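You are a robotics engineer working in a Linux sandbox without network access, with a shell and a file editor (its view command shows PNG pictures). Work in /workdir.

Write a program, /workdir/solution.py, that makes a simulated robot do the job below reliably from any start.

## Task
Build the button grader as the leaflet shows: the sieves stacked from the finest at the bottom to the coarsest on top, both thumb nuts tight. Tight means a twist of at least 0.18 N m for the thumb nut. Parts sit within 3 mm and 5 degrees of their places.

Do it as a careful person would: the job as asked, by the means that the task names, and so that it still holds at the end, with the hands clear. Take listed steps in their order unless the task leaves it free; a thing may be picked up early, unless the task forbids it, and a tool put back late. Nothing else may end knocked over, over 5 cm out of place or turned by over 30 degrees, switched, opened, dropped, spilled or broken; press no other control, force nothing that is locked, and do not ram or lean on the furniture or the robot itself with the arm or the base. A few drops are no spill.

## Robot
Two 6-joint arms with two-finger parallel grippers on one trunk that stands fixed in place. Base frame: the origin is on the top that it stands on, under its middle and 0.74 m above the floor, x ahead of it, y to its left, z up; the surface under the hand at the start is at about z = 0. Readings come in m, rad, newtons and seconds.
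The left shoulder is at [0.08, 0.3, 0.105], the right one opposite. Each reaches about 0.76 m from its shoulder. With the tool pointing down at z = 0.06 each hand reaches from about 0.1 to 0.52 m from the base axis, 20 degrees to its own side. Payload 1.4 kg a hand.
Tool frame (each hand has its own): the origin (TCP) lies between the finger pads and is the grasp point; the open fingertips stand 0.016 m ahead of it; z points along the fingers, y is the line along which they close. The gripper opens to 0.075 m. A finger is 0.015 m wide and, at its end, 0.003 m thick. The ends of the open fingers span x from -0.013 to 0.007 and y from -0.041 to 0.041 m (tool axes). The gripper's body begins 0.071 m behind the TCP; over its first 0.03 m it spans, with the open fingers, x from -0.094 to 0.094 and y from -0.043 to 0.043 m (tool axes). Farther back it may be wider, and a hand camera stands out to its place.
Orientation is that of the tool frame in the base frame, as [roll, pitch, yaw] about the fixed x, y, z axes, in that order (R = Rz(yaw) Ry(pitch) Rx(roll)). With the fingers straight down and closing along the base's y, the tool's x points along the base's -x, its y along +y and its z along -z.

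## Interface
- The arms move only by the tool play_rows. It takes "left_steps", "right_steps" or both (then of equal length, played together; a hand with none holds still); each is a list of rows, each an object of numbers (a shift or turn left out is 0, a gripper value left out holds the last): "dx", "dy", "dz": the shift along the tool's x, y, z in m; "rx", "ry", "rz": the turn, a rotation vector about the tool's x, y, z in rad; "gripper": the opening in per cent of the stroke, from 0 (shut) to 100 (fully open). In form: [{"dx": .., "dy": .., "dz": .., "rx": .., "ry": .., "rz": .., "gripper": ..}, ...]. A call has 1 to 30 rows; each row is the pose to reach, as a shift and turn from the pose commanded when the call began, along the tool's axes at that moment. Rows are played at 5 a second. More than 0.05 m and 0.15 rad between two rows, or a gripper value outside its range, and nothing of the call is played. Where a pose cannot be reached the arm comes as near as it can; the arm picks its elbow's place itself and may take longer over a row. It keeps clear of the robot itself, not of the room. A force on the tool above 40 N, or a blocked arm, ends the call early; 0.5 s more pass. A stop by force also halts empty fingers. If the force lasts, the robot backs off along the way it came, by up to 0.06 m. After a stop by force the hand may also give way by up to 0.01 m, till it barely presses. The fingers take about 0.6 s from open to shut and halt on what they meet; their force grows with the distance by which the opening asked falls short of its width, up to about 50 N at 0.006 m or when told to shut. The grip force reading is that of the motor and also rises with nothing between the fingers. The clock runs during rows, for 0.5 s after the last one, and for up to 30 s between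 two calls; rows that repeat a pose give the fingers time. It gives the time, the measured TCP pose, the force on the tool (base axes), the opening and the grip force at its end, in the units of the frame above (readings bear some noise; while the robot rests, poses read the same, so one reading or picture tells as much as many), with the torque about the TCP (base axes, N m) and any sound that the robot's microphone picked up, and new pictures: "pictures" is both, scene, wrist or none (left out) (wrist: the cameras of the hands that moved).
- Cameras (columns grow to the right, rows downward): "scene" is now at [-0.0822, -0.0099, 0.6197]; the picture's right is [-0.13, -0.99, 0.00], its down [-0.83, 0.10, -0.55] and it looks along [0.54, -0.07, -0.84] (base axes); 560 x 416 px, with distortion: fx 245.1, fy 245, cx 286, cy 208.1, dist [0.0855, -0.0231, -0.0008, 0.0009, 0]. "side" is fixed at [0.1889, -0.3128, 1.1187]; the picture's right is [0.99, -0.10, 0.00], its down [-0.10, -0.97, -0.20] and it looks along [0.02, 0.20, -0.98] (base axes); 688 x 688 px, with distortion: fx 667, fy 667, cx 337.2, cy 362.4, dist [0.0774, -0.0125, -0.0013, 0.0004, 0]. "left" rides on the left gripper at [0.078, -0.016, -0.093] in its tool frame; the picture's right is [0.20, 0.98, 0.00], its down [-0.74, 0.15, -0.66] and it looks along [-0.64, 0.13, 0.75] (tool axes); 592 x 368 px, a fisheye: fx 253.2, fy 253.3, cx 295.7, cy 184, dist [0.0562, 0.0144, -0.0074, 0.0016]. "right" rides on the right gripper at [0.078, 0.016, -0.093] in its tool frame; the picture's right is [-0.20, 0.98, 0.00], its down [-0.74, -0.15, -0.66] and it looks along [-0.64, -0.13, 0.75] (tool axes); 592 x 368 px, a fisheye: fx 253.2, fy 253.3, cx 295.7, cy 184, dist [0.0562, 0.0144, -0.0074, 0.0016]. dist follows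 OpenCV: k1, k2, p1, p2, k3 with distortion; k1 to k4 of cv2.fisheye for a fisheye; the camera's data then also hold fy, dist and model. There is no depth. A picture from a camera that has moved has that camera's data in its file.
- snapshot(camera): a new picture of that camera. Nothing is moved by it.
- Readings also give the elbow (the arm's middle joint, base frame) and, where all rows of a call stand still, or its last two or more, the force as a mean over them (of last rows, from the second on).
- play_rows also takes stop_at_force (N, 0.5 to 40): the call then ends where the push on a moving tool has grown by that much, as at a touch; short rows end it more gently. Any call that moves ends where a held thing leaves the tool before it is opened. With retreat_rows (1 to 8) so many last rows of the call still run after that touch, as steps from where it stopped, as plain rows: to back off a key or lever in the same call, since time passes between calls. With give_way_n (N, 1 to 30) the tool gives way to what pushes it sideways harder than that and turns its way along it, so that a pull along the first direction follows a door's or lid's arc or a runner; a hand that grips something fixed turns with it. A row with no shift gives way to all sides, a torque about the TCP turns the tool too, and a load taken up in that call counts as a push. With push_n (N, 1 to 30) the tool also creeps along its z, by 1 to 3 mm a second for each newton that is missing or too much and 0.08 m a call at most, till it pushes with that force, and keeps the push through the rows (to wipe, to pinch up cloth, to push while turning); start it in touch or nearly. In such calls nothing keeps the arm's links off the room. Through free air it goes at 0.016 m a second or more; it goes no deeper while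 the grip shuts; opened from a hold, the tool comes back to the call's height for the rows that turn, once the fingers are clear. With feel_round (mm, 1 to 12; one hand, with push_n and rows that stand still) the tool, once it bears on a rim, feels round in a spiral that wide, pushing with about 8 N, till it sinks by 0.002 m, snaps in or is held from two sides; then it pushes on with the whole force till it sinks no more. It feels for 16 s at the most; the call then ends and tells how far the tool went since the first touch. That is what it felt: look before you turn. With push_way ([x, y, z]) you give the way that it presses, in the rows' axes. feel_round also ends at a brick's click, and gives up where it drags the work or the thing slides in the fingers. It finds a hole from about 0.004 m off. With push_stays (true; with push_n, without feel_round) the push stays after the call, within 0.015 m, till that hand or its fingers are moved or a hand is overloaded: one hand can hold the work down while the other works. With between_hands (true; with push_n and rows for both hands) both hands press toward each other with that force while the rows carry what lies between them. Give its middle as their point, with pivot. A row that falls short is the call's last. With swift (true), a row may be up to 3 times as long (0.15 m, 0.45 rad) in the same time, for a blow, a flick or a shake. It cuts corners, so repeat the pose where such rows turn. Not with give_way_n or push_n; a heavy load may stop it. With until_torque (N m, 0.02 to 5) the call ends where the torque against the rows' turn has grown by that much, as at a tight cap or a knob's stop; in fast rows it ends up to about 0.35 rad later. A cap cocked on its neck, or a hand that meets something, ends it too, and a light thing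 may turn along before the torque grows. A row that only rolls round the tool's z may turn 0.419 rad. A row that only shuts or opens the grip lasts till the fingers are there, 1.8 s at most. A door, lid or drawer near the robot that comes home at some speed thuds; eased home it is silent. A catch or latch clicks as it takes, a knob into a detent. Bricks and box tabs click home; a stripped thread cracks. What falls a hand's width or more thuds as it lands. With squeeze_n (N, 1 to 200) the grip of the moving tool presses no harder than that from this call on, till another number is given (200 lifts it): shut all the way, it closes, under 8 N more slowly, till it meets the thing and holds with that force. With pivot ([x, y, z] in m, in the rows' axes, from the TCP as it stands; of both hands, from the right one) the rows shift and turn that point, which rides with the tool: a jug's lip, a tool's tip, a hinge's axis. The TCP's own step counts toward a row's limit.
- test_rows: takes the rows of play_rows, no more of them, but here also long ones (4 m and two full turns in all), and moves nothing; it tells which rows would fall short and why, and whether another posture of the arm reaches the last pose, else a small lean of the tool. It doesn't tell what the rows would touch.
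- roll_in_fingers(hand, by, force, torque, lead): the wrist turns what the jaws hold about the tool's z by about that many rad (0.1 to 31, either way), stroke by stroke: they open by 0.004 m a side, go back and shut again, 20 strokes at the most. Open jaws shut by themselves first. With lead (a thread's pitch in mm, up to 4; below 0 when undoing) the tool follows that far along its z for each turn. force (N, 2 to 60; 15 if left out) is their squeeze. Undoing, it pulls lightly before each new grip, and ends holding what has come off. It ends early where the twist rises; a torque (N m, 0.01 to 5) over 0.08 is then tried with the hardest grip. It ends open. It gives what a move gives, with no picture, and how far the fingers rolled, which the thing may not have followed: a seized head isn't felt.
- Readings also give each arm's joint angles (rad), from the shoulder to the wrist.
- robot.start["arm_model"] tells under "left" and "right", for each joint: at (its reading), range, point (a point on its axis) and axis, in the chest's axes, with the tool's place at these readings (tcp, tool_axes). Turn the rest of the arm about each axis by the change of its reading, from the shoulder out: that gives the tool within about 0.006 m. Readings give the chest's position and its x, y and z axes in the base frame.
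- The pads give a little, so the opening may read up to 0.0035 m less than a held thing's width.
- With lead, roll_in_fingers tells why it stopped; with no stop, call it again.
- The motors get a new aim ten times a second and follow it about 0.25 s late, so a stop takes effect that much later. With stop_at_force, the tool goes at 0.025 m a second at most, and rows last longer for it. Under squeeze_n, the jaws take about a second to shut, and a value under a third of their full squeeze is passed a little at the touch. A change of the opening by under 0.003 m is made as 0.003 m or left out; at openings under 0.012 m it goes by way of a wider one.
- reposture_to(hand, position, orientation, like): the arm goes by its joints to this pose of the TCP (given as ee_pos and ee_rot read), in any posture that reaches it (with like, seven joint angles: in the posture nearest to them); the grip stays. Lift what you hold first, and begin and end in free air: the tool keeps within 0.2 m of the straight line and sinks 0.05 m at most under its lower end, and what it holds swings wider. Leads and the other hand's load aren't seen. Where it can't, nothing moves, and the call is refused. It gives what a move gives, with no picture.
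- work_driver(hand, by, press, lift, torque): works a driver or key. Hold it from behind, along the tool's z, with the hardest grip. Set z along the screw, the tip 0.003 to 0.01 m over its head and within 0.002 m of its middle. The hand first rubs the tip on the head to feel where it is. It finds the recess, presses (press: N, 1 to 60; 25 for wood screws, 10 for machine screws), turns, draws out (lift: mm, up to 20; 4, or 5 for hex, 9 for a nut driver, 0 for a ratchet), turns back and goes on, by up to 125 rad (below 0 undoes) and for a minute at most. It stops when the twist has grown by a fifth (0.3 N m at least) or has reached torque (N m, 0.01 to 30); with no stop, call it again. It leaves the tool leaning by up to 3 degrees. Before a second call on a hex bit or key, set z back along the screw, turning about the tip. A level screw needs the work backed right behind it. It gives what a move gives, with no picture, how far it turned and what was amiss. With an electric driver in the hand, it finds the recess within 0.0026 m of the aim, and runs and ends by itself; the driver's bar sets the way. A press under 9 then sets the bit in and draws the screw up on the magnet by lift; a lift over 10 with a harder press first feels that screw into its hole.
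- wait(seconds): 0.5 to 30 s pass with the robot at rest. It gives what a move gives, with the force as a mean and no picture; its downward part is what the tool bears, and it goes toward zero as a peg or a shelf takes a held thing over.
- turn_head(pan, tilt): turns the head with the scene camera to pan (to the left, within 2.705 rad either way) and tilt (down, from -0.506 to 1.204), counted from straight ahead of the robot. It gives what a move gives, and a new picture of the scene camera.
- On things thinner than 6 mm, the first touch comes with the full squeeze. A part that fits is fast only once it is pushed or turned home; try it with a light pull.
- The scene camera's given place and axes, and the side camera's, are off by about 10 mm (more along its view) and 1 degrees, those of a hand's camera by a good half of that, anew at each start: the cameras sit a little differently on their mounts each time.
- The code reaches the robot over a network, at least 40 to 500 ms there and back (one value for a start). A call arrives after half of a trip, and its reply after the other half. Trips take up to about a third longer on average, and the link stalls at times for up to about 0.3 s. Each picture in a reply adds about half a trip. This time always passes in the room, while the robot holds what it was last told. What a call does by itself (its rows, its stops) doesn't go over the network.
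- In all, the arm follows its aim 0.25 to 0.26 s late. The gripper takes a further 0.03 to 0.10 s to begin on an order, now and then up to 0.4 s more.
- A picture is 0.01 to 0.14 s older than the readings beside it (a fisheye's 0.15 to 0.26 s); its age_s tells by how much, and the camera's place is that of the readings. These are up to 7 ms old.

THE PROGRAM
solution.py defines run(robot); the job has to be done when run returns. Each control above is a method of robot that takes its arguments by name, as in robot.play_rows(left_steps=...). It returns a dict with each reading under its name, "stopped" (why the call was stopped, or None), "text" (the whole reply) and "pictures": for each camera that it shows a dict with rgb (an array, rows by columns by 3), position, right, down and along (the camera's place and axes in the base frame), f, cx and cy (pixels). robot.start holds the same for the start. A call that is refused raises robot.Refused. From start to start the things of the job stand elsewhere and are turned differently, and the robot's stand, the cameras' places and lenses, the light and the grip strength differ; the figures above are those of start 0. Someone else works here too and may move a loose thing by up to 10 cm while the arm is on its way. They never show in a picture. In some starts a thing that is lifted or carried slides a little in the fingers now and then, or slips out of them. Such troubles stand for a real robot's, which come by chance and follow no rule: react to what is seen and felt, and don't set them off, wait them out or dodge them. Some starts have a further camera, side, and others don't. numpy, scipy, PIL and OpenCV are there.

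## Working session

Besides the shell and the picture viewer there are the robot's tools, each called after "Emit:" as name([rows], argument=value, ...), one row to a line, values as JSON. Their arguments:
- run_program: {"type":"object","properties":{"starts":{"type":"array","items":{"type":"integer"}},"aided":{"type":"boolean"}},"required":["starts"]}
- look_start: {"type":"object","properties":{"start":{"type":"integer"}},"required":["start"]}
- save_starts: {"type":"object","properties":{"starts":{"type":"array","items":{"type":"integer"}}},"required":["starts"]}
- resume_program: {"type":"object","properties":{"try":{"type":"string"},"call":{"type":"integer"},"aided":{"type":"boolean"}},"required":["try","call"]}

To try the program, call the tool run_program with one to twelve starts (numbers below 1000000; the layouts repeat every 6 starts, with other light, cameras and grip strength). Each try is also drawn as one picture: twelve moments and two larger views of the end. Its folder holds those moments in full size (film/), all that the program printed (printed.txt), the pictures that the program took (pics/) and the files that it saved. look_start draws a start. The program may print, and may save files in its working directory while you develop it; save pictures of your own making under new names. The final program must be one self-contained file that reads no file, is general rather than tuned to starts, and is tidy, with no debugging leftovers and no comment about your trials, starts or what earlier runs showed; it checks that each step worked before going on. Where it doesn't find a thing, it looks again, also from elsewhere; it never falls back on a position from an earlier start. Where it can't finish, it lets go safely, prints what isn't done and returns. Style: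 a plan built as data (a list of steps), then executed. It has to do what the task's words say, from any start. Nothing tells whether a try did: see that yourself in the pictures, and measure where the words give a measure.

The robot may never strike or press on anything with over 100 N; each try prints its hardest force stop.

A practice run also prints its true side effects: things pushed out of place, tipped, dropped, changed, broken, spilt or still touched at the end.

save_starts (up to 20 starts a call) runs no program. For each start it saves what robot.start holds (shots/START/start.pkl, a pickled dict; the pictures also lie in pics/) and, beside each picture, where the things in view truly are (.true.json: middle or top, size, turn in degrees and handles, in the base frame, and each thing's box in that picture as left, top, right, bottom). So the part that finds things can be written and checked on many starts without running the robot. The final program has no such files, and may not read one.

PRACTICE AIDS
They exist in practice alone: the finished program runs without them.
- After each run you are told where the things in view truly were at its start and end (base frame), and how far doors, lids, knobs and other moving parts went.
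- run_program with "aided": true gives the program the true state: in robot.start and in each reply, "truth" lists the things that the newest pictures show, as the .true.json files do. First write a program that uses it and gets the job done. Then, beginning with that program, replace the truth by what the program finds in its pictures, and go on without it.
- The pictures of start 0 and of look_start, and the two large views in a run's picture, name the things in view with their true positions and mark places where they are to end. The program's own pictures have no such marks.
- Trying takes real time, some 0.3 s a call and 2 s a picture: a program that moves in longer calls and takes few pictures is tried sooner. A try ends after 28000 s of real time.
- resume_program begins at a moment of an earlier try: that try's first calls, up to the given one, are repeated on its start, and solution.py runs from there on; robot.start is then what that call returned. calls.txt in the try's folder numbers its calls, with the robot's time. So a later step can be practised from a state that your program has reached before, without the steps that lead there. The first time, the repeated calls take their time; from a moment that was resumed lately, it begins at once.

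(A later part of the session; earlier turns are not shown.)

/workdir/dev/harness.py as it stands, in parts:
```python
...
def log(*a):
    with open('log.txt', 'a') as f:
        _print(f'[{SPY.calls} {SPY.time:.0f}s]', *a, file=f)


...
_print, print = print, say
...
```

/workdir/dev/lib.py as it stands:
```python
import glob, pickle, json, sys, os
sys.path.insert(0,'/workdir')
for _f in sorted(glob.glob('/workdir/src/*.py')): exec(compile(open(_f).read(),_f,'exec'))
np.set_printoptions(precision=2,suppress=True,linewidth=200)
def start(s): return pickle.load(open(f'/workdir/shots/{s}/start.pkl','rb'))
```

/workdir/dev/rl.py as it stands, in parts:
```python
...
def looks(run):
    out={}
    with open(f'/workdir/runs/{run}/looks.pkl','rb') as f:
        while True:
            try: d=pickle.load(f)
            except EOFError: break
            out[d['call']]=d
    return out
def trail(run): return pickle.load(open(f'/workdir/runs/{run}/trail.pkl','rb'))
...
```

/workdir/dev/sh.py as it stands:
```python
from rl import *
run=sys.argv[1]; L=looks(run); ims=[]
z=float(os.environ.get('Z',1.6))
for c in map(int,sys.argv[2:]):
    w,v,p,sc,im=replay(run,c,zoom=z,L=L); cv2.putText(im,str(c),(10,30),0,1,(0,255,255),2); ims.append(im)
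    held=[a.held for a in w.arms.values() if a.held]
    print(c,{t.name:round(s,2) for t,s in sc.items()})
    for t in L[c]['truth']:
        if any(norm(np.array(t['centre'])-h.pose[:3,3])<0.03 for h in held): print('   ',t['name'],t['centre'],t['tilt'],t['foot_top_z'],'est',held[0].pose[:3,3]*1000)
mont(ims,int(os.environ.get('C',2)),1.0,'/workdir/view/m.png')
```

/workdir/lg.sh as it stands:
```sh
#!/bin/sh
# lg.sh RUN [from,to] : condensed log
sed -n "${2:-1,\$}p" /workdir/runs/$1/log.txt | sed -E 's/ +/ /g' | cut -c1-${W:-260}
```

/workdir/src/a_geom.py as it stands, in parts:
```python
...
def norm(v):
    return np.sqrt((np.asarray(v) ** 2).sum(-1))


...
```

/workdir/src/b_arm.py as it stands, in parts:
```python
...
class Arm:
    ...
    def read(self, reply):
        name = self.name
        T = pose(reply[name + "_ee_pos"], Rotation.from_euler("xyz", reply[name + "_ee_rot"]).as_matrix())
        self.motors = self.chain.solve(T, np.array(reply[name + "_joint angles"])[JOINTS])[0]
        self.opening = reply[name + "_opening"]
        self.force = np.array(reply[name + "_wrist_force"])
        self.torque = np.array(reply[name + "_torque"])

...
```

```bash
cd /workdir && grep -H "Trying to" runs/02[0-6]*/log.txt | grep -v "no longer where\|sit right" | cut -c1-220; echo; grep -H "STOPPED\|SOUND" runs/02[0-6]*/log.txt | cut -c1-200 | head -40
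```

```text
runs/021_start1/log.txt:[765 1270s] Trying to put the bar over the studs: the bar cannot be lined up with its place.
runs/021_start1/log.txt:[915 1471s] Trying to put the bar over the studs: the bar cannot be lined up with its place.
runs/021_start1/log.txt:[996 1603s] Trying to put the left washer on: the fingers missed the left washer.
runs/021_start1/log.txt:[1010 1626s] Trying to put the left washer on: the fingers missed the left washer.
runs/021_start1/log.txt:[1023 1647s] Trying to put the left washer on: the fingers missed the left washer.
runs/021_start1/log.txt:[1037 1671s] Trying to put the left washer on: the fingers missed the left washer.
runs/021_start1/log.txt:[1056 1697s] Trying to put the left washer on: the left washer is no longer seen in the fingers.
runs/021_start1/log.txt:[1072 1725s] Trying to put the left washer on: the fingers missed the left washer.
runs/021_start1/log.txt:[1085 1746s] Trying to put the left washer on: the fingers missed the left washer.
runs/023_start1/log.txt:[771 1271s] Trying to put the bar over the studs: the bar cannot be lined up with its place.
runs/023_start1/log.txt:[1173 1857s] Trying to tighten the left nut: the left hand cannot reach that far.
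runs/023_start1/log.txt:[1173 1857s] Trying to tighten the left nut: the left hand cannot reach that far.
runs/023_start1/log.txt:[1173 1857s] Trying to tighten the left nut: the left hand cannot reach that far.
runs/023_start1/log.txt:[1173 1857s] Trying to tighten the left nut: the left hand cannot reach that far.
runs/023_start1/log.txt:[1173 1857s] Trying to tighten the left nut: the left hand cannot reach that far.
runs/023_start1/log.txt:[1173 1857s] Trying to tighten the left nut: the left hand cannot reach that far.
runs/023_start1/log.txt:[1173 1857s] Trying to tighten the left nut: the left hand cannot reach that far.
runs/024_start1/log.txt:[706 1192s] Trying to put the bar over the studs: the bar is no longer seen in the fingers.
runs/024_start1/log.txt:[922 1546s] Trying to start the right nut: the right arm was stopped: stopped in row 12 (right hand): the held thing left the tool; the commanded pose is now the measured one.
runs/024_start1/log.txt:[940 1572s] Trying to start the right nut: the right nut is no longer seen in the fingers.
runs/024_start1/log.txt:[1212 2275s] Trying to tighten the right nut: the right nut does not come tight at its seat.
runs/025_start10/log.txt:[581 1027s] Trying to put the right washer on: the right washer does not go over its stud.
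runs/025_start10/log.txt:[749 1276s] Trying to put the right washer on: the right washer does not go over its stud.
runs/025_start10/log.txt:[890 1491s] Trying to put the right washer on: the right washer does not go over its stud.
runs/025_start10/log.txt:[1073 1827s] Trying to start the right nut: the right nut cannot be lined up with its place.
runs/025_start10/log.txt:[1073 1827s] Trying to start the right nut: the right hand cannot reach that far.
runs/025_start10/log.txt:[1073 1827s] Trying to start the right nut: the right hand cannot reach that far.
runs/025_start10/log.txt:[1073 1827s] Trying to start the right nut: the right hand cannot reach that far.
runs/025_start10/log.txt:[1073 1827s] Trying to start the right nut: the right hand cannot reach that far.
runs/025_start10/log.txt:[1073 1827s] Trying to start the right nut: the right hand cannot reach that far.
runs/025_start10/log.txt:[1073 1827s] Trying to start the right nut: the right hand cannot reach that far.
runs/025_start10/log.txt:[1073 1827s] Trying to let go safely: the right hand cannot reach that far.
runs/025_start10/log.txt:[1073 1827s] Trying to let go safely: the right hand cannot reach that far.
runs/025_start10/log.txt:[1073 1827s] Trying to let go safely: the right hand cannot reach that far.
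runs/025_start10/log.txt:[1073 1827s] Trying to let go safely: the right hand cannot reach that far.
runs/025_start10/log.txt:[1073 1827s] Trying to let go safely: the right hand cannot reach that far.
runs/025_start10/log.txt:[1073 1827s] Trying to let go safely: the right hand cannot reach that far.
runs/025_start10/log.txt:[1073 1827s] Trying to let go safely: the right hand cannot reach that far.
runs/025_start11/log.txt:[124 206s] Trying to stack the green sieve: the green is no longer seen in the fingers.
runs/025_start11/log.txt:[507 713s] Trying to put the bar over the studs: the bar does not go over its stud.
runs/025_start7/log.txt:[105 147s] Trying to set the pan into the ring: the pan cannot be lined up with its place.
runs/025_start7/log.txt:[221 303s] Trying to stack the yellow sieve: the yellow cannot be lined up with its place.
runs/025_start7/log.txt:[864 1220s] Trying to start the right nut: the right nut does not sit on its thread.
runs/025_start7/log.txt:[965 1359s] Trying to start the right nut: the right nut does not catch its thread.
runs/025_start7/log.txt:[965 1359s] Trying to start the right nut: the right hand cannot reach that far.
runs/025_start7/log.txt:[965 1359s] Trying to start the right nut: the right hand cannot reach that far.
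runs/025_start7/log.txt:[965 1359s] Trying to start the right nut: the right hand cannot reach that far.
runs/025_start7/log.txt:[965 1359s] Trying to start the right nut: the right hand cannot reach that far.
runs/025_start7/log.txt:[965 1359s] Trying to start the right nut: the right hand cannot reach that far.
runs/025_start7/log.txt:[965 1359s] Trying to let go safely: the right hand cannot reach that far.
runs/025_start7/log.txt:[965 1359s] Trying to let go safely: the right hand cannot reach that far.
runs/025_start7/log.txt:[965 1359s] Trying to let go safely: the right hand cannot reach that far.
runs/025_start7/log.txt:[965 1359s] Trying to let go safely: the right hand cannot reach that far.
runs/025_start7/log.txt:[965 1359s] Trying to let go safely: the right hand cannot reach that far.
runs/025_start7/log.txt:[965 1359s] Trying to let go safely: the right hand cannot reach that far.
runs/025_start7/log.txt:[965 1359s] Trying to let go safely: the right hand cannot reach that far.
runs/025_start8/log.txt:[703 1126s] Trying to start the right nut: the right nut is no longer seen in the fingers.
runs/025_start8/log.txt:[1123 2113s] Trying to tighten the right nut: the fingers missed the right nut.
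runs/025_start9/log.txt:[356 542s] Trying to stack the red sieve: the red cannot be lined up with its place.
runs/025_start9/log.txt:[586 881s] Trying to put the left washer on: the left washer is not seen in its place.
runs/025_start9/log.txt:[667 1050s] Trying to put the left washer on: the left washer is nowhere to be seen.
runs/025_start9/log.txt:[879 1528s] Trying to put the left washer on: the left washer is nowhere to be seen.
runs/026_start14/log.txt:[584 967s] Trying to start the right nut: the right arm was stopped: stopped in row 10 (right hand): the held thing left the tool; the commanded pose is now the measured one.
runs/026_start17/log.txt:[515 690s] Trying to put the bar over the studs: the bar does not go over its stud.
runs/026_start19/log.txt:[205 357s] Trying to stack the blue sieve: the blue is not seen in its place.
runs/026_start19/log.txt:[286 532s] Trying to stack the blue sieve: the blue is nowhere to be seen.

runs/021_start1/log.txt:[1049 1690s] STOPPED stopped in row 5 (left hand): the force on the tool passed its limit at 40 N (the readings are from after the stop); the commanded pose is now the measured
runs/022_start1/log.txt:[149 218s] STOPPED stopped in row 6 (left hand): the held thing left the tool; the commanded pose is now the measured one
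runs/022_start1/log.txt:[171 247s] STOPPED stopped in row 6 (left hand): the held thing left the tool; the commanded pose is now the measured one
runs/022_start1/log.txt:[204 293s] STOPPED stopped in row 6 (right hand): the held thing left the tool; the commanded pose is now the measured one
runs/022_start1/log.txt:[323 454s] STOPPED stopped in row 6 (right hand): the held thing left the tool; the commanded pose is now the measured one
runs/024_start1/log.txt:[706 1192s] STOPPED stopped in row 6 (right hand): the held thing left the tool; the commanded pose is now the measured one
runs/024_start1/log.txt:[922 1546s] STOPPED stopped in row 12 (right hand): the held thing left the tool; the commanded pose is now the measured one
runs/024_start1/log.txt:[940 1572s] STOPPED stopped in row 6 (right hand): the held thing left the tool; the commanded pose is now the measured one
runs/024_start1/log.txt:[1111 2041s] STOPPED stopped in row 20 (left hand): the torque grew by the amount asked; the commanded pose is now the measured one
runs/024_start1/log.txt:[1118 2054s] STOPPED stopped in row 5 (left hand): the torque grew by the amount asked; the commanded pose is now the measured one
runs/024_start1/log.txt:[1144 2120s] STOPPED stopped in row 4 (right hand): the torque grew by the amount asked; the commanded pose is now the measured one
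runs/024_start1/log.txt:[1150 2133s] STOPPED stopped in row 10 (right hand): the torque grew by the amount asked; the commanded pose is now the measured one
runs/024_start1/log.txt:[1163 2167s] STOPPED stopped in row 4 (right hand): the torque grew by the amount asked; the commanded pose is now the measured one
runs/024_start1/log.txt:[1185 2221s] STOPPED stopped in row 4 (right hand): the torque grew by the amount asked; the commanded pose is now the measured one
runs/024_start1/log.txt:[1192 2236s] STOPPED stopped in row 15 (right hand): the torque grew by the amount asked; the commanded pose is now the measured one
runs/024_start1/log.txt:[1199 2249s] STOPPED stopped in row 9 (right hand): the torque grew by the amount asked; the commanded pose is now the measured one
runs/024_start1/log.txt:[1205 2259s] STOPPED stopped in row 4 (right hand): the torque grew by the amount asked; the commanded pose is now the measured one
runs/024_start1/log.txt:[1211 2273s] STOPPED stopped in row 16 (right hand): the torque grew by the amount asked; the commanded pose is now the measured one
runs/024_start1/log.txt:[1242 2347s] STOPPED stopped in row 4 (right hand): the torque grew by the amount asked; the commanded pose is now the measured one
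runs/024_start1/log.txt:[1248 2359s] STOPPED stopped in row 10 (right hand): the torque grew by the amount asked; the commanded pose is now the measured one
runs/024_start1/log.txt:[1292 2482s] STOPPED stopped in row 4 (right hand): the torque grew by the amount asked; the commanded pose is now the measured one
runs/024_start1/log.txt:[1319 2555s] STOPPED stopped in row 8 (right hand): the torque grew by the amount asked; the commanded pose is now the measured one
runs/024_start1/log.txt:[1326 2566s] STOPPED stopped in row 4 (right hand): the torque grew by the amount asked; the commanded pose is now the measured one
runs/024_start1/log.txt:[1360 2660s] STOPPED stopped in row 15 (right hand): the torque grew by the amount asked; the commanded pose is now the measured one
runs/024_start1/log.txt:[1367 2672s] STOPPED stopped in row 3 (right hand): the torque grew by the amount asked; the commanded pose is now the measured one
runs/025_start11/log.txt:[124 206s] STOPPED stopped in row 6 (right hand): the held thing left the tool; the commanded pose is now the measured one
runs/025_start6/log.txt:[827 1436s] STOPPED stopped in row 19 (left hand): the held thing left the tool; the commanded pose is now the measured one
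runs/025_start8/log.txt:[703 1126s] STOPPED stopped in row 7 (right hand): the held thing left the tool; the commanded pose is now the measured one
runs/025_start8/log.txt:[1115 2098s] STOPPED stopped in row 2 (right hand): the held thing left the tool; the commanded pose is now the measured one
runs/026_start14/log.txt:[584 967s] STOPPED stopped in row 10 (right hand): the held thing left the tool; the commanded pose is now the measured one
```

```bash
cd /workdir && python3 - <<'E'
import re,glob,numpy as np
rows=[]
for f in sorted(glob.glob('runs/02[56]*/log.txt')):
    L=open(f).read().split('\n')
    for i,l in enumerate(L):
        if ' drawn ' in l:
            v=lambda s:[float(x) for x in re.findall(r'-?\d+\.?\d*',s.split(']',1)[1])]
            down=v(L[i-1]) if ' down ' in L[i-1] else None
            s=next(x for x in L[i:] if ' sits ' in x)
            step=next(x for x in L[i::-1] if 'STEP' in x).split()[3]
            rows.append((f.split('/')[1],step,down,v(l),v(s)))
print(len(rows))
for r in rows:
    bad=r[4][4]>2.5 or r[4][5]<0.45
    if bad or np.hypot(*r[3][:2])>1.5: print('BAD' if bad else '   ',*r)
D=np.array([r[3] for r in rows]); print('drawn rms',D.std(0).round(2),D.mean(0).round(2))
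D=np.array([r[2] for r in rows]); print('down rms',D.std(0).round(2),D.mean(0).round(2))
S=np.array([r[4] for r in rows]); print('proud',np.sort(S[:,4]).round(1)[-30:]); print('score',np.sort(S[:,5])[:20])
E
```

```text
150
BAD 025_start6 6 [1.1, 0.4, 3.2, -1.5, -1.0, 0.3] [1.3, 0.7, 1.4, -1.8, -0.3, 0.0] [-0.9, 1.3, 2.0, 3.87, 5.33, 0.83]
BAD 025_start7 4 [-0.4, -1.6, -2.1, 0.6, -0.8, 1.2] [-1.2, -2.4, 1.6, 0.6, -1.1, 2.4] [0.1, -1.9, 2.2, 3.47, 5.26, 0.86]
BAD 025_start7 5 [0.8, 2.1, 4.7, 2.5, -1.6, -0.2] [1.3, 3.0, 2.9, 2.2, -1.3, -0.8] [-0.6, 0.5, 1.2, 5.34, 5.86, 0.58]
BAD 025_start8 4 [0.1, -1.1, 0.1, -0.8, -0.1, 0.2] [-1.2, -3.5, 0.6, -0.9, -0.2, 0.4] [2.0, -0.5, 2.8, 4.45, 6.67, 0.9]
    025_start9 8 [0.2, 0.4, -7.6, 0.3, -0.5, -0.6] [1.1, -1.3, -5.7, -0.6, -0.0, -1.0] [0.3, 1.4, -0.2, 0.28, 0.0, 0.81]
BAD 025_start9 9 [-2.0, -0.9, -6.9, -0.3, 0.3, -0.1] [-3.6, -1.2, -4.3, -0.6, 0.9, -1.8] [0.5, -3.4, 2.7, 6.13, 8.07, 0.72]
BAD 026_start12 4 [1.5, -0.5, -1.6, -0.7, -0.8, 0.3] [0.3, 0.3, -0.8, -1.3, 0.3, 1.1] [1.2, -0.5, 1.7, 2.36, 3.79, 0.79]
BAD 026_start13 8 [-0.5, -0.1, -3.9, -1.0, -0.3, -0.1] [-1.7, -1.1, -3.5, -1.9, 0.1, -1.0] [3.2, -2.8, 2.1, 5.66, 7.04, 0.79]
BAD 026_start14 9 [0.5, -0.0, -2.1, -0.6, -0.3, -0.0] [1.1, -2.9, -0.7, -0.6, -1.0, -0.7] [2.4, 1.9, 1.7, 4.76, 5.8, 0.59]
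    026_start15 8 [-0.1, 0.0, -5.7, -0.3, 0.1, -0.2] [-1.5, -0.9, -3.0, -1.2, 1.1, -0.1] [0.6, 1.4, -0.5, 0.17, -0.38, 0.85]
    026_start17 9 [-0.3, -0.4, -7.1, -0.5, -0.3, -0.4] [-1.5, 0.3, -7.8, 0.4, -0.5, 0.7] [0.3, -0.1, -0.6, 0.15, -0.51, 0.79]
BAD 026_start18 4 [0.3, -2.7, 3.2, -1.3, -0.6, 0.9] [0.5, -3.7, 2.0, -0.9, -0.6, 1.1] [2.8, 1.0, 2.5, 4.5, 6.45, 0.86]
BAD 026_start19 7 [0.0, 0.8, -0.8, 1.5, -1.0, 0.1] [0.4, -0.2, -0.7, 2.0, -0.4, -0.2] [0.0, 0.0, 0.0, 0.0, 0.0, 0.18]
drawn rms [0.61 0.74 2.12 1.44 0.8  0.83] [-0.03 -0.13 -1.24  0.06 -0.52 -0.02]
down rms [0.91 1.06 3.11 1.01 0.51 0.48] [ 0.04 -0.04 -2.67  0.21 -0.55  0.  ]
proud [0.8 0.8 0.9 0.9 0.9 1.  1.  1.  1.  1.  1.  1.1 1.1 1.1 1.2 1.3 1.4 1.6
 1.7 1.8 2.  3.8 5.3 5.3 5.8 5.9 6.4 6.7 7.  8.1]
score [0.18 0.58 0.59 0.66 0.7  0.7  0.7  0.71 0.71 0.71 0.71 0.71 0.71 0.72
 0.72 0.72 0.72 0.72 0.72 0.72]
```

```bash
cd /workdir && python3 - <<'E'
import sys; sys.path.insert(0,'dev')
from rl import *
for run,c in (('026_start14',584),('024_start1',922),('024_start1',940),('024_start1',706),('025_start11',124),('025_start8',703),('022_start1',149),('022_start1',171),('022_start1',204),('022_start1',323)):
    try: T=trail(run); L=looks(run)
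    except Exception as e: print(run,e); continue
    print('==',run,c)
    for k,n,kw,r in T:
        if c-4<=k<=c and n=='play_rows':
            h='left' if 'left_steps' in kw else 'right'
            print('  ',k,len(kw[h+'_steps']),r[h+'_ee_pos'],r[h+'_opening'],r['time'],r.get('sound'))
    a=max(k for k in L if k<c); 
    before=L[a]['truth']
    for b in sorted(k for k in L if k>c)[:3]:
        print('  after',b,[(t['name'],t['centre'],t['tilt']) for t in L[b]['truth'] if min(norm(np.array(t['centre'])-u['centre']) for u in before)>0.003 and t['name'] in ('sieve','thumb nut','rubber washer','clamp bar','grader lid','catch pan') and t['centre'][2]<0.05])
E
```

```text
== 026_start14 584
   580 6 [0.2987, -0.5028, 0.0278] 0.0308 960.0 None
   581 7 [0.2947, -0.4985, 0.0811] 0.0308 962.0 None
   584 30 [0.3542, -0.3947, 0.1506] 0.0 966.9 None
  after 586 [('thumb nut', [0.377, -0.4, 0.009], 0)]
  after 589 [('thumb nut', [0.377, -0.4, 0.009], 0)]
  after 592 [('thumb nut', [0.377, -0.4, 0.009], 0)]
== 024_start1 922
   918 6 [0.1882, -0.5257, 0.0314] 0.0311 1537.8 None
   919 8 [0.1868, -0.5204, 0.0863] 0.0311 1540.2 None
   922 18 [0.2946, -0.4271, 0.1586] 0.0 1545.7 None
  after 924 [('thumb nut', [0.287, -0.437, 0.009], 0)]
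  after 927 [('thumb nut', [0.287, -0.437, 0.009], 0)]
  after 930 [('thumb nut', [0.287, -0.437, 0.009], 0)]
== 024_start1 940
   936 4 [0.2802, -0.442, 0.0304] 0.0522 1563.8 None
   937 4 [0.2807, -0.4412, 0.0305] 0.0522 1565.4 None
   938 4 [0.2815, -0.4419, 0.03] 0.0522 1567.0 None
   939 6 [0.2814, -0.442, 0.0301] 0.0308 1569.2 None
   940 7 [0.2811, -0.4403, 0.0759] 0.0 1571.7 None
  after 942 [('thumb nut', [0.282, -0.434, 0.009], 0)]
  after 945 [('thumb nut', [0.282, -0.434, 0.009], 0)]
  after 948 [('thumb nut', [0.282, -0.434, 0.009], 0)]
== 024_start1 706
   702 4 [0.4002, -0.11, 0.0277] 0.0497 1183.5 None
   703 4 [0.4003, -0.1101, 0.0278] 0.0497 1185.0 None
   704 4 [0.4, -0.1096, 0.028] 0.0497 1186.6 None
   705 6 [0.3998, -0.1094, 0.0278] 0.0269 1189.3 None
   706 6 [0.3972, -0.1108, 0.0793] 0.0 1191.8 None
  after 708 [('clamp bar', [0.409, -0.088, 0.007], 0)]
  after 711 [('clamp bar', [0.409, -0.088, 0.007], 0)]
  after 714 [('clamp bar', [0.409, -0.088, 0.007], 0)]
== 025_start11 124
   121 4 [0.2431, -0.3636, 0.0298] 0.0245 200.5 None
   122 4 [0.2425, -0.3636, 0.0307] 0.0245 201.9 None
   123 6 [0.2424, -0.364, 0.0307] 0.0029 203.9 None
   124 7 [0.2428, -0.3634, 0.0787] 0.0 206.3 None
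  after 126 []
  after 129 []
  after 132 []
== 025_start8 703
   699 4 [0.2476, -0.4661, 0.0258] 0.0517 1117.4 None
   700 4 [0.2485, -0.4672, 0.0298] 0.0517 1118.9 None
   701 4 [0.2467, -0.4668, 0.0268] 0.0517 1120.5 None
   702 6 [0.2468, -0.4669, 0.0267] 0.0312 1122.8 None
   703 7 [0.2469, -0.4647, 0.0855] 0.0 1125.6 None
  after 705 [('thumb nut', [0.257, -0.459, 0.009], 0)]
  after 708 [('thumb nut', [0.257, -0.459, 0.009], 0)]
  after 712 [('thumb nut', [0.257, -0.459, 0.009], 0)]
== 022_start1 149
   146 4 [0.3644, 0.3868, 0.0159] 0.0444 213.8 None
   149 6 [0.3644, 0.3874, 0.0158] 0.0182 218.1 None
  after 151 []
  after 156 []
  after 159 []
== 022_start1 171
   168 6 [0.3658, 0.3887, 0.0177] 0.0231 242.9 None
   171 6 [0.3663, 0.3889, 0.0177] 0.0182 246.9 None
  after 173 []
  after 176 []
  after 179 []
== 022_start1 204
   201 6 [0.3085, -0.4759, 0.0265] 0.0231 288.5 None
   204 6 [0.3085, -0.4761, 0.0266] 0.0185 293.1 None
  after 206 []
  after 209 []
  after 212 []
== 022_start1 323
   320 6 [0.3211, -0.4758, 0.026] 0.0231 449.9 None
   323 6 [0.3214, -0.4758, 0.0262] 0.0178 453.9 None
  after 325 []
  after 328 []
  after 331 []
```

```bash
cd /workdir && for r in runs/026_*; do echo "== $r"; grep -E " (turned|stroke) " $r/log.txt | awk '{print}' | python3 -c "
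import sys,re
out=[]
for l in sys.stdin:
    p=l.split()
    if p[2]=='stroke': out.append('\n'+' '.join(p[3:])+':')
    else:
        h=l.rsplit(']',1)[1].split()
        out.append(f'{p[3][:2]}/{float(p[4])*100:.0f}/{float(h[0]):.0f}')
t=' '.join(out).split('\n')
for x in t[1:]:
    a,b=x.split(':'); b=b.split(); print(a,len(b),' '.join(b[:4]),'...',' '.join(b[-9:]))
"; done
```

```text
== runs/026_start12
left 40.0 2.87 -107.13 23 No/21/7 25/19/8 25/23/7 25/18/7 ... 25/21/3 25/21/2 25/20/2 25/20/2 25/15/1 25/19/1 25/61/0 33/68/0 33/57/0
right 40.0 86.55 -13.45 33 No/17/8 25/22/8 25/19/7 25/18/7 ... 33/28/0 33/37/0 37/38/0 41/32/0 45/45/0 45/36/0 49/43/0 50/41/0 50/47/0
== runs/026_start13
right 35.0 108.1 8.1 25 No/23/8 25/19/8 25/22/7 25/20/7 ... 25/24/2 25/18/2 25/21/2 25/21/1 25/23/1 25/24/1 25/45/0 33/52/1 33/79/1
right 35.0 84.46 -5.54 27 No/13/8 25/20/8 25/18/8 25/24/7 ... 25/18/2 25/19/2 25/18/2 25/20/2 25/15/1 25/20/1 25/45/0 33/49/0 33/59/0
== runs/026_start14
left 40.0 3.18 -106.82 25 No/20/8 25/20/8 25/16/8 25/19/7 ... 25/22/2 25/21/2 25/18/1 25/17/1 25/30/1 33/36/1 37/37/1 41/53/1 41/62/1
right 35.0 85.36 -14.64 27 No/15/8 25/15/8 25/17/7 25/17/7 ... 25/16/2 25/18/1 25/21/1 25/19/1 25/33/0 33/46/1 33/40/1 37/41/1 41/55/1
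== runs/026_start15
right 40.0 113.81 3.81 23 No/18/8 25/21/8 25/17/7 25/19/7 ... 25/24/3 25/19/3 25/17/2 25/18/2 25/19/2 25/24/1 25/37/1 33/49/0 33/53/0
right 40.0 83.63 -6.37 28 No/16/7 25/16/7 25/15/7 25/18/7 ... 25/18/2 25/16/2 25/17/2 25/16/1 25/15/1 25/38/0 33/46/0 33/39/0 37/51/0
== runs/026_start16
left 35.0 23.4 -76.6 25 No/19/7 25/19/7 25/18/7 25/24/7 ... 25/19/2 25/21/2 25/21/2 25/20/1 25/21/1 25/16/1 25/43/0 33/67/0 33/61/0
right 45.0 101.72 -8.28 24 No/17/7 25/20/7 25/20/7 25/24/7 ... 25/19/2 25/21/2 25/21/1 25/21/1 25/21/0 25/35/0 33/61/0 33/44/0 37/53/0
== runs/026_start17
left 45.0 3.43 -106.57 23 No/14/7 25/24/7 25/23/7 25/23/6 ... 25/22/2 25/24/2 25/18/1 25/21/1 25/21/1 25/24/0 25/53/-0 33/59/-0 33/50/-0
right 40.0 81.83 -18.17 25 No/18/7 25/18/7 25/19/7 25/21/7 ... 25/20/2 25/18/2 25/22/1 25/21/1 25/23/1 25/18/0 25/43/0 33/54/-0 33/58/-0
== runs/026_start18
left 40.0 2.86 -107.14 24 No/20/8 25/19/8 25/21/8 25/19/7 ... 25/16/2 25/19/2 25/17/2 25/18/1 25/21/1 25/41/0 33/49/0 33/43/0 37/50/0
right 40.0 86.44 -13.56 25 No/12/7 25/18/7 25/21/7 25/17/7 ... 25/18/2 25/12/2 25/21/1 25/16/1 25/19/1 25/23/0 25/37/0 33/52/0 33/56/0
== runs/026_start19
== runs/026_start20
left 40.0 3.53 -106.47 25 No/16/8 25/20/8 25/17/8 25/17/7 ... 25/19/2 25/19/2 25/17/2 25/20/1 25/35/1 33/41/1 37/39/1 41/59/1 41/57/1
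right 35.0 85.21 -14.79 30 No/12/7 25/17/8 25/12/7 25/17/7 ... 25/19/0 25/31/0 33/37/0 37/24/0 37/31/0 41/38/0 45/38/0 49/53/0 49/48/0
== runs/026_start21
right 40.0 113.68 3.68 24 No/15/8 25/15/8 25/19/8 25/17/7 ... 25/22/2 25/17/2 25/17/2 25/18/1 25/19/1 25/41/0 33/46/0 33/45/0 37/50/0
right 40.0 83.67 -6.33 27 No/15/7 25/23/7 25/20/7 25/14/7 ... 25/19/2 25/16/2 25/16/1 25/16/1 25/17/1 25/17/1 25/30/0 33/48/-0 33/49/-0
== runs/026_start22
left 35.0 23.52 -76.48 25 No/15/8 25/18/8 25/20/8 25/22/8 ... 25/18/3 25/19/3 25/18/2 25/22/2 25/18/2 25/16/1 25/34/1 33/52/1 33/53/0
right 45.0 101.58 -8.42 26 No/20/8 25/22/8 25/24/7 25/22/7 ... 25/26/1 25/21/1 25/21/0 25/42/-0 33/40/-0 37/36/0 41/34/0 45/63/0 45/51/0
== runs/026_start23
left 45.0 3.37 -106.63 23 No/20/7 25/20/7 25/19/7 25/17/7 ... 25/21/2 25/18/2 25/19/2 25/21/2 25/23/1 25/19/1 25/45/0 33/50/-0 33/53/-0
right 40.0 82.09 -17.91 25 No/14/8 25/18/8 25/18/8 25/18/7 ... 25/20/3 25/18/2 25/21/2 25/22/2 25/16/1 25/18/1 25/41/1 33/53/0 33/55/0
```

```bash
cd /workdir && W=200 ./lg.sh 026_start17 | awk -F'[][ ]' '$2>=395 && $2<=560' | grep -v " look " | cut -c1-120; for r in runs/026_*; do echo "$r tried: $(grep ' tried ' $r/log.txt | awk '{printf "%d:%.1f ",$4,$5}') started: $(grep ' started ' $r/log.txt | sed -E 's/.*started//; s/ +/ /g' | tr '\n' ' ')"; done
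```

```text
[396 587s] hover [ 0.5 -0.1 -1.9 -2.4 -0.4 -0.0]
[400 591s] tried 6.0 2.5 [-0.2, 1.8, 0.2, -0.2, -0.1, -0.0]
[405 595s] hover [ 5.9 -1.6 1.2 0.3 -0.4 0.5]
[409 598s] hover [-1.2 2.3 -4.3 -0.3 0.4 -0.0]
[414 603s] hover [-0.1 0.2 -3.1 -0.1 -0.1 -0.0]
[418 606s] hover [ 0.1 0.3 -1.8 -0.0 -0.2 -0.1]
[422 610s] tried 6.0 1.08 [-0.1, 1.6, 0.1, -0.1, -0.1, -0.1]
[427 614s] hover [ 0.6 1.2 -3.9 -0.4 0.2 0.0]
[431 617s] hover [ 0.4 -0.2 -1.0 -0.4 -0.4 0.0]
[435 621s] tried 6.0 1.46 [-0.2, 1.7, 0.3, -0.4, -0.1, 0.0]
[440 625s] hover [ 1.5 -2.3 6.1 0.3 -0.7 0.1]
[444 628s] hover [ 2.8 -3.5 4.7 0.6 -0.5 -0.1]
[448 631s] hover [ 2.3 -0.8 -1.6 0.2 -0.0 0.2]
[453 635s] hover [ 0.4 -0.5 3.1 0.1 -0.5 0.0]
[458 640s] hover [ 0.2 0.2 0.6 -0.2 -0.2 0.1]
[462 644s] tried 6.0 2.07 [-0.1, 1.9, -0.2, 0.1, -0.1, -0.1]
[467 648s] hover [ 2.8 1.0 -2.3 -0.2 0.2 0.2]
[472 652s] hover [ 0.3 0.2 0.6 -0.7 -0.3 0.0]
[476 656s] tried 6.0 3.74 [-0.2, 2.0, 0.3, -0.3, -0.0, 0.1]
[481 660s] hover [ 3.4 -3.2 2.6 0.5 -0.9 0.1]
[485 662s] hover [ 4.1 -2.6 2.1 0.7 -0.6 0.3]
[489 666s] hover [-1.0 -0.0 -0.2 -0.0 0.1 -0.2]
[493 669s] hover [ 0.2 -0.0 -0.4 0.1 0.2 0.2]
[497 673s] tried 6.0 -0.21 [-0.4, 1.4, 0.5, -0.4, -0.0, 0.2]
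[502 677s] hover [ 2.2 -4.0 1.3 0.4 -0.5 -0.1]
[506 680s] hover [ 0.8 1.0 -4.6 -0.3 0.3 0.1]
[510 684s] hover [ 0.3 0.3 -0.1 -0.2 -0.3 -0.0]
[514 687s] tried 6.0 1.53 [-0.1, 1.7, -0.0, -0.0, -0.1, -0.0]
[515 690s] Trying to put the bar over the studs: the bar does not go over its stud.
[521 709s] chose 4.06 right 135.0 [-8.8 0.0 16.6 0.0 0.0 0.0]
[550 758s] hover [-1.1 -2.5 4.9 -0.8 -0.4 -0.3]
[555 762s] hover [-1.0 -0.1 1.0 0.4 -0.4 0.3]
[560 767s] hover [ 1.2 0.5 1.7 -0.1 -0.6 0.0]
runs/026_start12 tried: 6:-0.4 6:-5.5 11:-7.2 6:-6.4 11:-9.6 6:-8.9 11:-13.4  started:  [ 0.5 0.4 -1.2 0.3 -0.4 -59.0] 0.52  [ -0.3 -0.0 -0.5 -1.1 0.1 -61.2] 0.96 
runs/026_start13 tried: 6:-4.4 11:-8.5 6:-5.6 11:-8.1 6:-8.0 11:-13.7  started:  [ 0.7 0.3 -1.2 1.8 -0.1 -58.6] 1.73  [ 1.9 -0.6 -1.2 -0.8 -1.0 -62.1] 1.15 
runs/026_start14 tried: 6:-0.9 11:-8.4 6:-4.3 11:-10.0 6:-7.2 11:-12.2  started:  [ 0.5 0.6 -0.9 0.6 -0.4 -58.3] 0.69  [ 1.6 -0.4 -1.6 -1.8 0.7 -60.5] 1.85 
runs/026_start15 tried: 6:-2.9 11:-10.0 6:-4.1 11:-10.0 6:-5.6 11:-9.7  started:  [ -0.2 -0.6 -2.3 1.5 -0.7 -58.4] 1.57  [ -0.3 -0.5 -0.5 -0.3 -0.7 -59.5] 0.65 
runs/026_start16 tried: 6:-4.3 11:-5.6 6:-2.4 11:-9.3 6:-1.5 11:-2.8 6:0.8 6:-1.4 11:-3.6 6:-2.6 11:-6.7  started:  [ 0.9 0.0 -0.9 0.3 -1.9 -57.9] 1.79  [ 0.2 0.4 -0.8 0.8 -0.1 -59.5] 0.77 
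runs/026_start17 tried: 6:2.5 6:1.1 6:1.5 6:2.1 6:3.7 6:-0.2 6:1.5 6:-6.1 11:-9.3 6:-6.5 11:-9.5 6:-4.4 11:-10.4  started:  [ 0.0 1.1 -1.4 2.4 0.4 -58.3] 2.33  [ -0.4 -0.0 -1.6 -0.8 0.7 -59.5] 1.09 
runs/026_start18 tried: 6:0.7 6:0.2 6:0.7 6:-1.1 11:-5.7 6:-6.5 11:-10.0 6:-7.1 11:-11.2  started:  [ 0.3 1.1 -0.8 0.6 -0.3 -57.9] 0.65  [ 0.5 -0.4 -1.1 -2.0 1.5 -60.0] 2.38 
runs/026_start19 tried:  started: 
runs/026_start20 tried: 6:-1.0 11:-1.4 6:0.0 6:-0.9 11:-6.0 6:-6.7 11:-7.3 6:-2.7 11:-11.5  started:  [ 0.4 -0.3 -1.4 0.6 -0.5 -58.3] 0.71  [ 1.1 -0.9 -1.3 -1.1 0.2 -58.7] 1.08 
runs/026_start21 tried: 6:-5.5 11:-10.2 6:-5.8 11:-8.3 6:-4.4 11:-11.0  started:  [ -0.3 0.1 -2.1 1.3 -0.5 -58.5] 1.32  [ 0.1 -0.0 -1.0 0.4 -0.8 -59.7] 0.79 
runs/026_start22 tried: 6:-3.7 11:-5.6 6:-4.6 11:-9.8 6:-1.8 11:-5.8  started:  [ 0.1 0.7 -0.5 0.3 0.4 -58.0] 0.39  [ 1.2 -0.9 -2.5 -1.9 1.7 -60.5] 2.47 
runs/026_start23 tried: 6:-4.3 11:-9.6 6:-1.8 11:-2.4 6:-3.7 11:-10.8 6:-3.9 11:-11.3  started:  [ 0.9 0.1 -2.0 1.4 -0.7 -58.5] 1.47  [ 0.5 0.1 -0.9 -0.3 0.8 -60.2] 0.96 
```

```bash
cd /workdir && W=260 ./lg.sh 026_start17 | awk -F'[][ ]' '($2>=370 && $2<=440) || ($2>=560 && $2<=590)' | grep "look\|chose\|tried" | sed -E 's/ (yellow|green|white|blue|orange|red|pan|lid):[0-9.]+//g' | cut -c1-190 | tail -42; Z=1.5 python3 dev/sh.py 026_start17 417 418 421 422 | cut -c1-200
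```

```text
[372 565s] look left right bar:0.94 base:0.97 | bar [ 3.6 -0.7 -0.5] tilt 0.5/0 yaw -1.1; base [ 3.4 -3.4 0.5] tilt 0.1/0 yaw -0.2;
[376 568s] look left right base:0.96 bar:1.00 | bar [ 3.1 -1.8 -0.2] tilt 0.1/0 yaw -0.9; base [ 3.5 -3.1 0.5] tilt 0.1/0 yaw -0.5;
[381 573s] look left right base:0.96 bar:0.99 | bar [ 2.8 -2.0 -0.2] tilt 1.8/2 yaw -1.4; base [ 3.6 -3.2 0.5] tilt 0.1/0 yaw -0.6;
[386 578s] look left right base:0.95 bar:1.00 | bar [ 2.5 -2.3 -0.6] tilt 2.0/2 yaw -1.4; base [ 3.6 -3.1 0.5] tilt 0.1/0 yaw -0.7;
[391 582s] look left right base:0.94 bar:0.96 | bar [ 2.4 -1.7 -0.9] tilt 2.4/2 yaw -0.7; base [ 3.6 -3.1 0.5] tilt 0.1/0 yaw -0.7;
[396 587s] look left right base:0.94 bar:0.92 | bar [ 2.6 -2.3 -0.9] tilt 2.3/2 yaw -0.7; base [ 3.7 -3.3 0.5] tilt 0.1/0 yaw -0.8;
[400 591s] look left right base:0.95 bar:0.99 | bar [ 2.5 -1.9 -0.8] tilt 2.1/2 yaw -0.8; base [ 3.8 -3.4 0.5] tilt 0.1/0 yaw -0.8;
[400 591s] tried 6.0 2.5 [-0.2, 1.8, 0.2, -0.2, -0.1, -0.0]
[405 595s] look left right base:1.00 bar:0.98 | bar [ 2.5 -1.8 -1.1] tilt 0.5/1 yaw -1.3; base [ 3.8 -3.4 0.5] tilt 0.1/0 yaw -0.8;
[409 598s] look left right base:0.96 bar:0.99 | bar [ 2.8 -3.0 -0.5] tilt 0.5/0 yaw -0.7; base [ 3.8 -3.4 0.5] tilt 0.1/0 yaw -0.8;
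[414 603s] look left right base:0.95 bar:1.00 | bar [ 3.1 -2.3 -0.7] tilt 0.1/0 yaw -0.8; base [ 3.7 -3.3 0.5] tilt 0.1/0 yaw -0.8;
[418 606s] look left right base:0.95 bar:0.95 | bar [ 2.3 -2.7 -1.0] tilt 0.2/0 yaw -0.7; base [ 3.8 -3.3 0.5] tilt 0.1/0 yaw -0.8;
[422 610s] look left right base:0.96 bar:1.00 | bar [ 2.5 -2.6 -0.2] tilt 1.1/1 yaw -0.8; base [ 3.7 -3.3 0.5] tilt 0.1/0 yaw -0.8;
[422 610s] tried 6.0 1.08 [-0.1, 1.6, 0.1, -0.1, -0.1, -0.1]
[427 614s] look left right base:0.95 bar:1.00 | bar [ 3.2 -2.0 -0.9] tilt 0.4/0 yaw -0.8; base [ 3.8 -3.3 0.5] tilt 0.1/0 yaw -0.8;
[431 617s] look left right base:0.96 bar:0.95 | bar [ 2.3 -2.7 -0.8] tilt 0.4/0 yaw -0.8; base [ 3.8 -3.3 0.5] tilt 0.1/0 yaw -0.8;
[435 621s] look left right base:0.94 bar:1.00 | bar [ 2.3 -2.0 -0.7] tilt 0.9/1 yaw -0.8; base [ 3.8 -3.3 0.5] tilt 0.1/0 yaw -0.8;
[435 621s] tried 6.0 1.46 [-0.2, 1.7, 0.3, -0.4, -0.1, 0.0]
[440 625s] look left right base:0.96 bar:0.92 | bar [ 2.5 -2.2 -0.9] tilt 0.7/1 yaw -0.8; base [ 3.8 -3.3 0.5] tilt 0.1/0 yaw -0.7;
[560 767s] look right left bar:0.99 base:0.94 | bar [ 4.3 -2.4 -0.4] tilt 0.7/1 yaw -0.9; base [ 4.5 -3.5 0.5] tilt 0.1/0 yaw -0.8;
[564 770s] look right left bar:1.00 base:0.94 | bar [ 4.1 -2.5 -0.9] tilt 0.4/0 yaw -0.9; base [ 4.5 -3.5 0.5] tilt 0.1/0 yaw -0.9;
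[568 774s] look right left bar:1.00 base:0.93 | bar [ 4.0 -2.5 -0.6] tilt 1.5/1 yaw -0.7; base [ 4.5 -3.6 0.5] tilt 0.1/0 yaw -0.9;
[568 774s] tried 6.0 -6.13 [-0.2, 0.0, 0.4, 0.6, 0.1, 0.1]
[572 777s] look right left bar:1.00 base:0.92 | bar [ 4.1 -2.4 -0.2] tilt 1.8/2 yaw -0.8; base [ 4.6 -3.6 0.5] tilt 0.1/0 yaw -0.9;
[572 777s] tried 11.0 -9.29 [-0.2, 0.0, 0.8, 1.1, -0.1, -0.0]
[577 784s] look right left base:0.94 bar:0.99 | base [ 4.1 -3.5 0.5] tilt 0.1/0 yaw -1.2; bar [ 3.9 -2.3 -0.7] tilt 0.2/0 yaw -0.9;
[579 789s] chose 4.98 left 145.0 [-7.3 0.0 17.0 0.0 0.0 0.0]
[583 801s] look left left washer:0.93 | base [ 4.1 -3.4 0.5] tilt 0.1/0 yaw -1.2; left washer [10.9 -2.4 -0.2] tilt 0.0/0;
[586 804s] look left left washer:0.92 | base [ 4.0 -3.5 0.5] tilt 0.1/0 yaw -1.2; left washer [13.3 -3.0 -0.2] tilt 0.0/0;
[589 807s] look left left washer:0.84 | base [ 4.0 -3.5 0.5] tilt 0.1/0 yaw -1.2; left washer [12.4 -3.5 -0.2] tilt 0.0/0;
417 {'base': np.float64(0.8), 'orange': np.float64(0.57), 'red': np.float64(0.57), 'bar': np.float64(0.73), 'lid': np.float64(0.8)}
    clamp bar [0.282, -0.071, 0.251] 0 [0.243, 0.258] est [284.3 -73.6 242.9]
418 {'base': np.float64(0.95), 'orange': np.float64(0.56), 'bar': np.float64(0.95), 'lid': np.float64(0.91)}
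    clamp bar [0.282, -0.071, 0.251] 0 [0.243, 0.258] est [284.3 -73.7 243.0]
421 {'base': np.float64(0.95), 'orange': np.float64(0.58), 'red': np.float64(0.6), 'bar': np.float64(0.71), 'lid': np.float64(0.81)}
    clamp bar [0.283, -0.073, 0.244] 1 [0.236, 0.253] est [285.4 -75.4 236.7]
422 {'base': np.float64(0.96), 'orange': np.float64(0.56), 'red': np.float64(0.5), 'bar': np.float64(1.0), 'lid': np.float64(0.9)}
    clamp bar [0.283, -0.073, 0.244] 1 [0.235, 0.253] est [285.4 -75.5 236.9]
```

View /workdir/view/m.png

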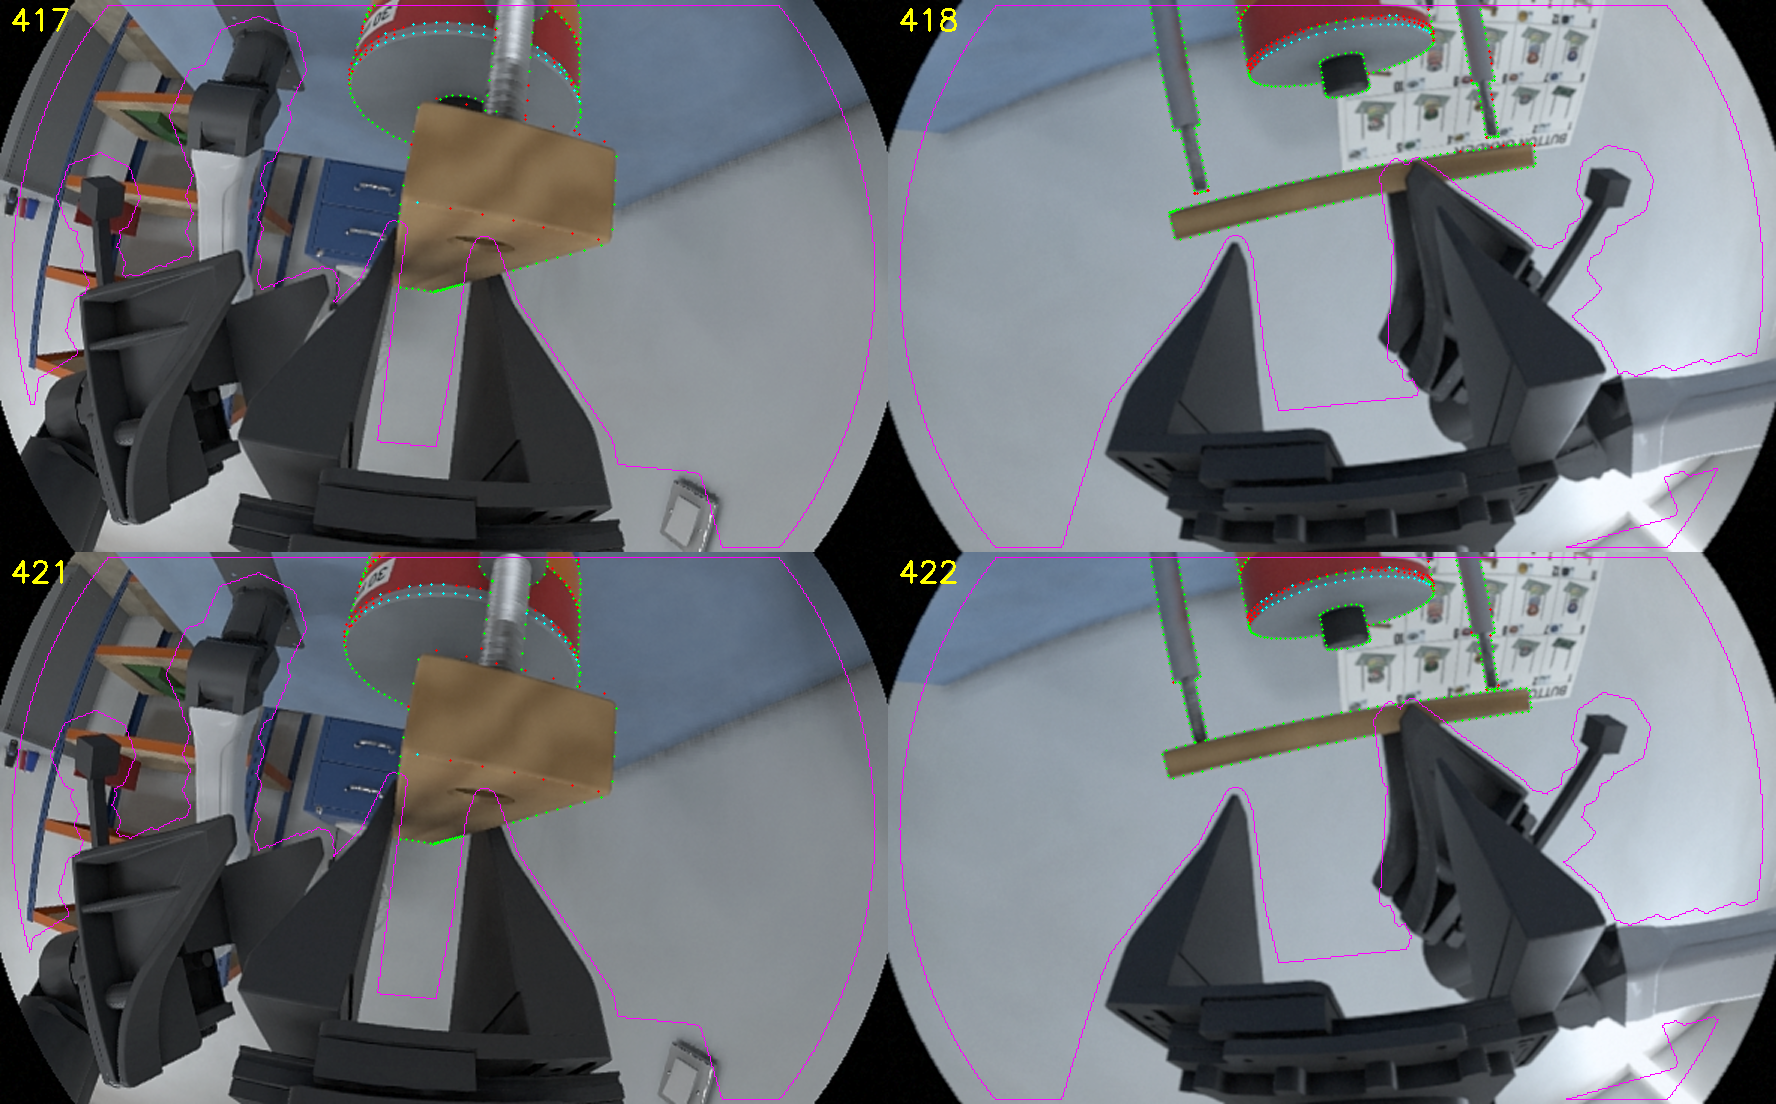

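```bash
cd /workdir && cp -r src dev/src_bak6 && cat dev/ed.py dev/t3.py && grep -n "keep" src/*.py | grep -v "^src/c_\|keep\]" 
```

```text
def sub(f,a,b,n=1):
    f='/workdir/'+f; s=open(f).read(); assert s.count(a)>=1,(f,a); open(f,'w').write(s.replace(a,b) if n==0 else s.replace(a,b,n))
from vis import *
import time
ims=[]
for s in range(20):
    st=start(s); arms,sc=fresh(st); t0=time.time()
    tr=truth_of(json.load(open(f'shots/{s}/pics/000_scene.true.json'))['things'])
    v=sc.view('scene',st['pictures']['scene']); sc.balance(v)
    sco=sc.inspect(v,True); e=errs(sc,tr)
    print(s,round(time.time()-t0,1),v.camera.cast*100,' '.join(f"{t.name[:3]}:{norm(e[t.name]):.0f}/{(sco[t] or 0)*100:.0f}" if t.known else f'{t.name[:3]}:--' for t in sc.things.values()))
    print(*(f"   {t.name} {t.pose[:2,3]}" for t in sc.known() if norm(e[t.name])>50),end='')
    if s in (0,4): ims.append(overlay(sc,v,st['pictures']['scene']['rgb'],1.6))
mont(ims,2,1,'view/a.png')
src/b_arm.py:67:            q = np.clip(q + step / np.maximum(1, np.abs(step).max(1, keepdims=True) / 0.4), self.low - 0.3, self.high + 0.3)
src/b_arm.py:185:    """The robot: plays joint paths and keeps the readings."""
src/d_view.py:41:    return (rgb[..., ::2] - rgb[..., 1:2]) / (rgb.sum(-1, keepdims=True) + 30)
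src/e_scene.py:204:        normals *= np.sign((normals * out).sum(1, keepdims=True))
src/e_scene.py:207:        keep = sharp & view.shows(pixels) & ~hidden(C[:3, 3], points, others)
src/e_scene.py:211:        self.share = keep.sum() / sharp.sum()
src/e_scene.py:360:    def match(self, view, thing, widest=60.0, keep=True):
src/e_scene.py:372:        if keep and score > FOUND:
src/e_scene.py:492:                best = max(best, ((self.match(view, thing, 8.0, keep=False) or 0.0) - chance, guess), key=lambda b: b[0])
src/f_space.py:1:# ---------------------------------------------------------------- keeping clear
```

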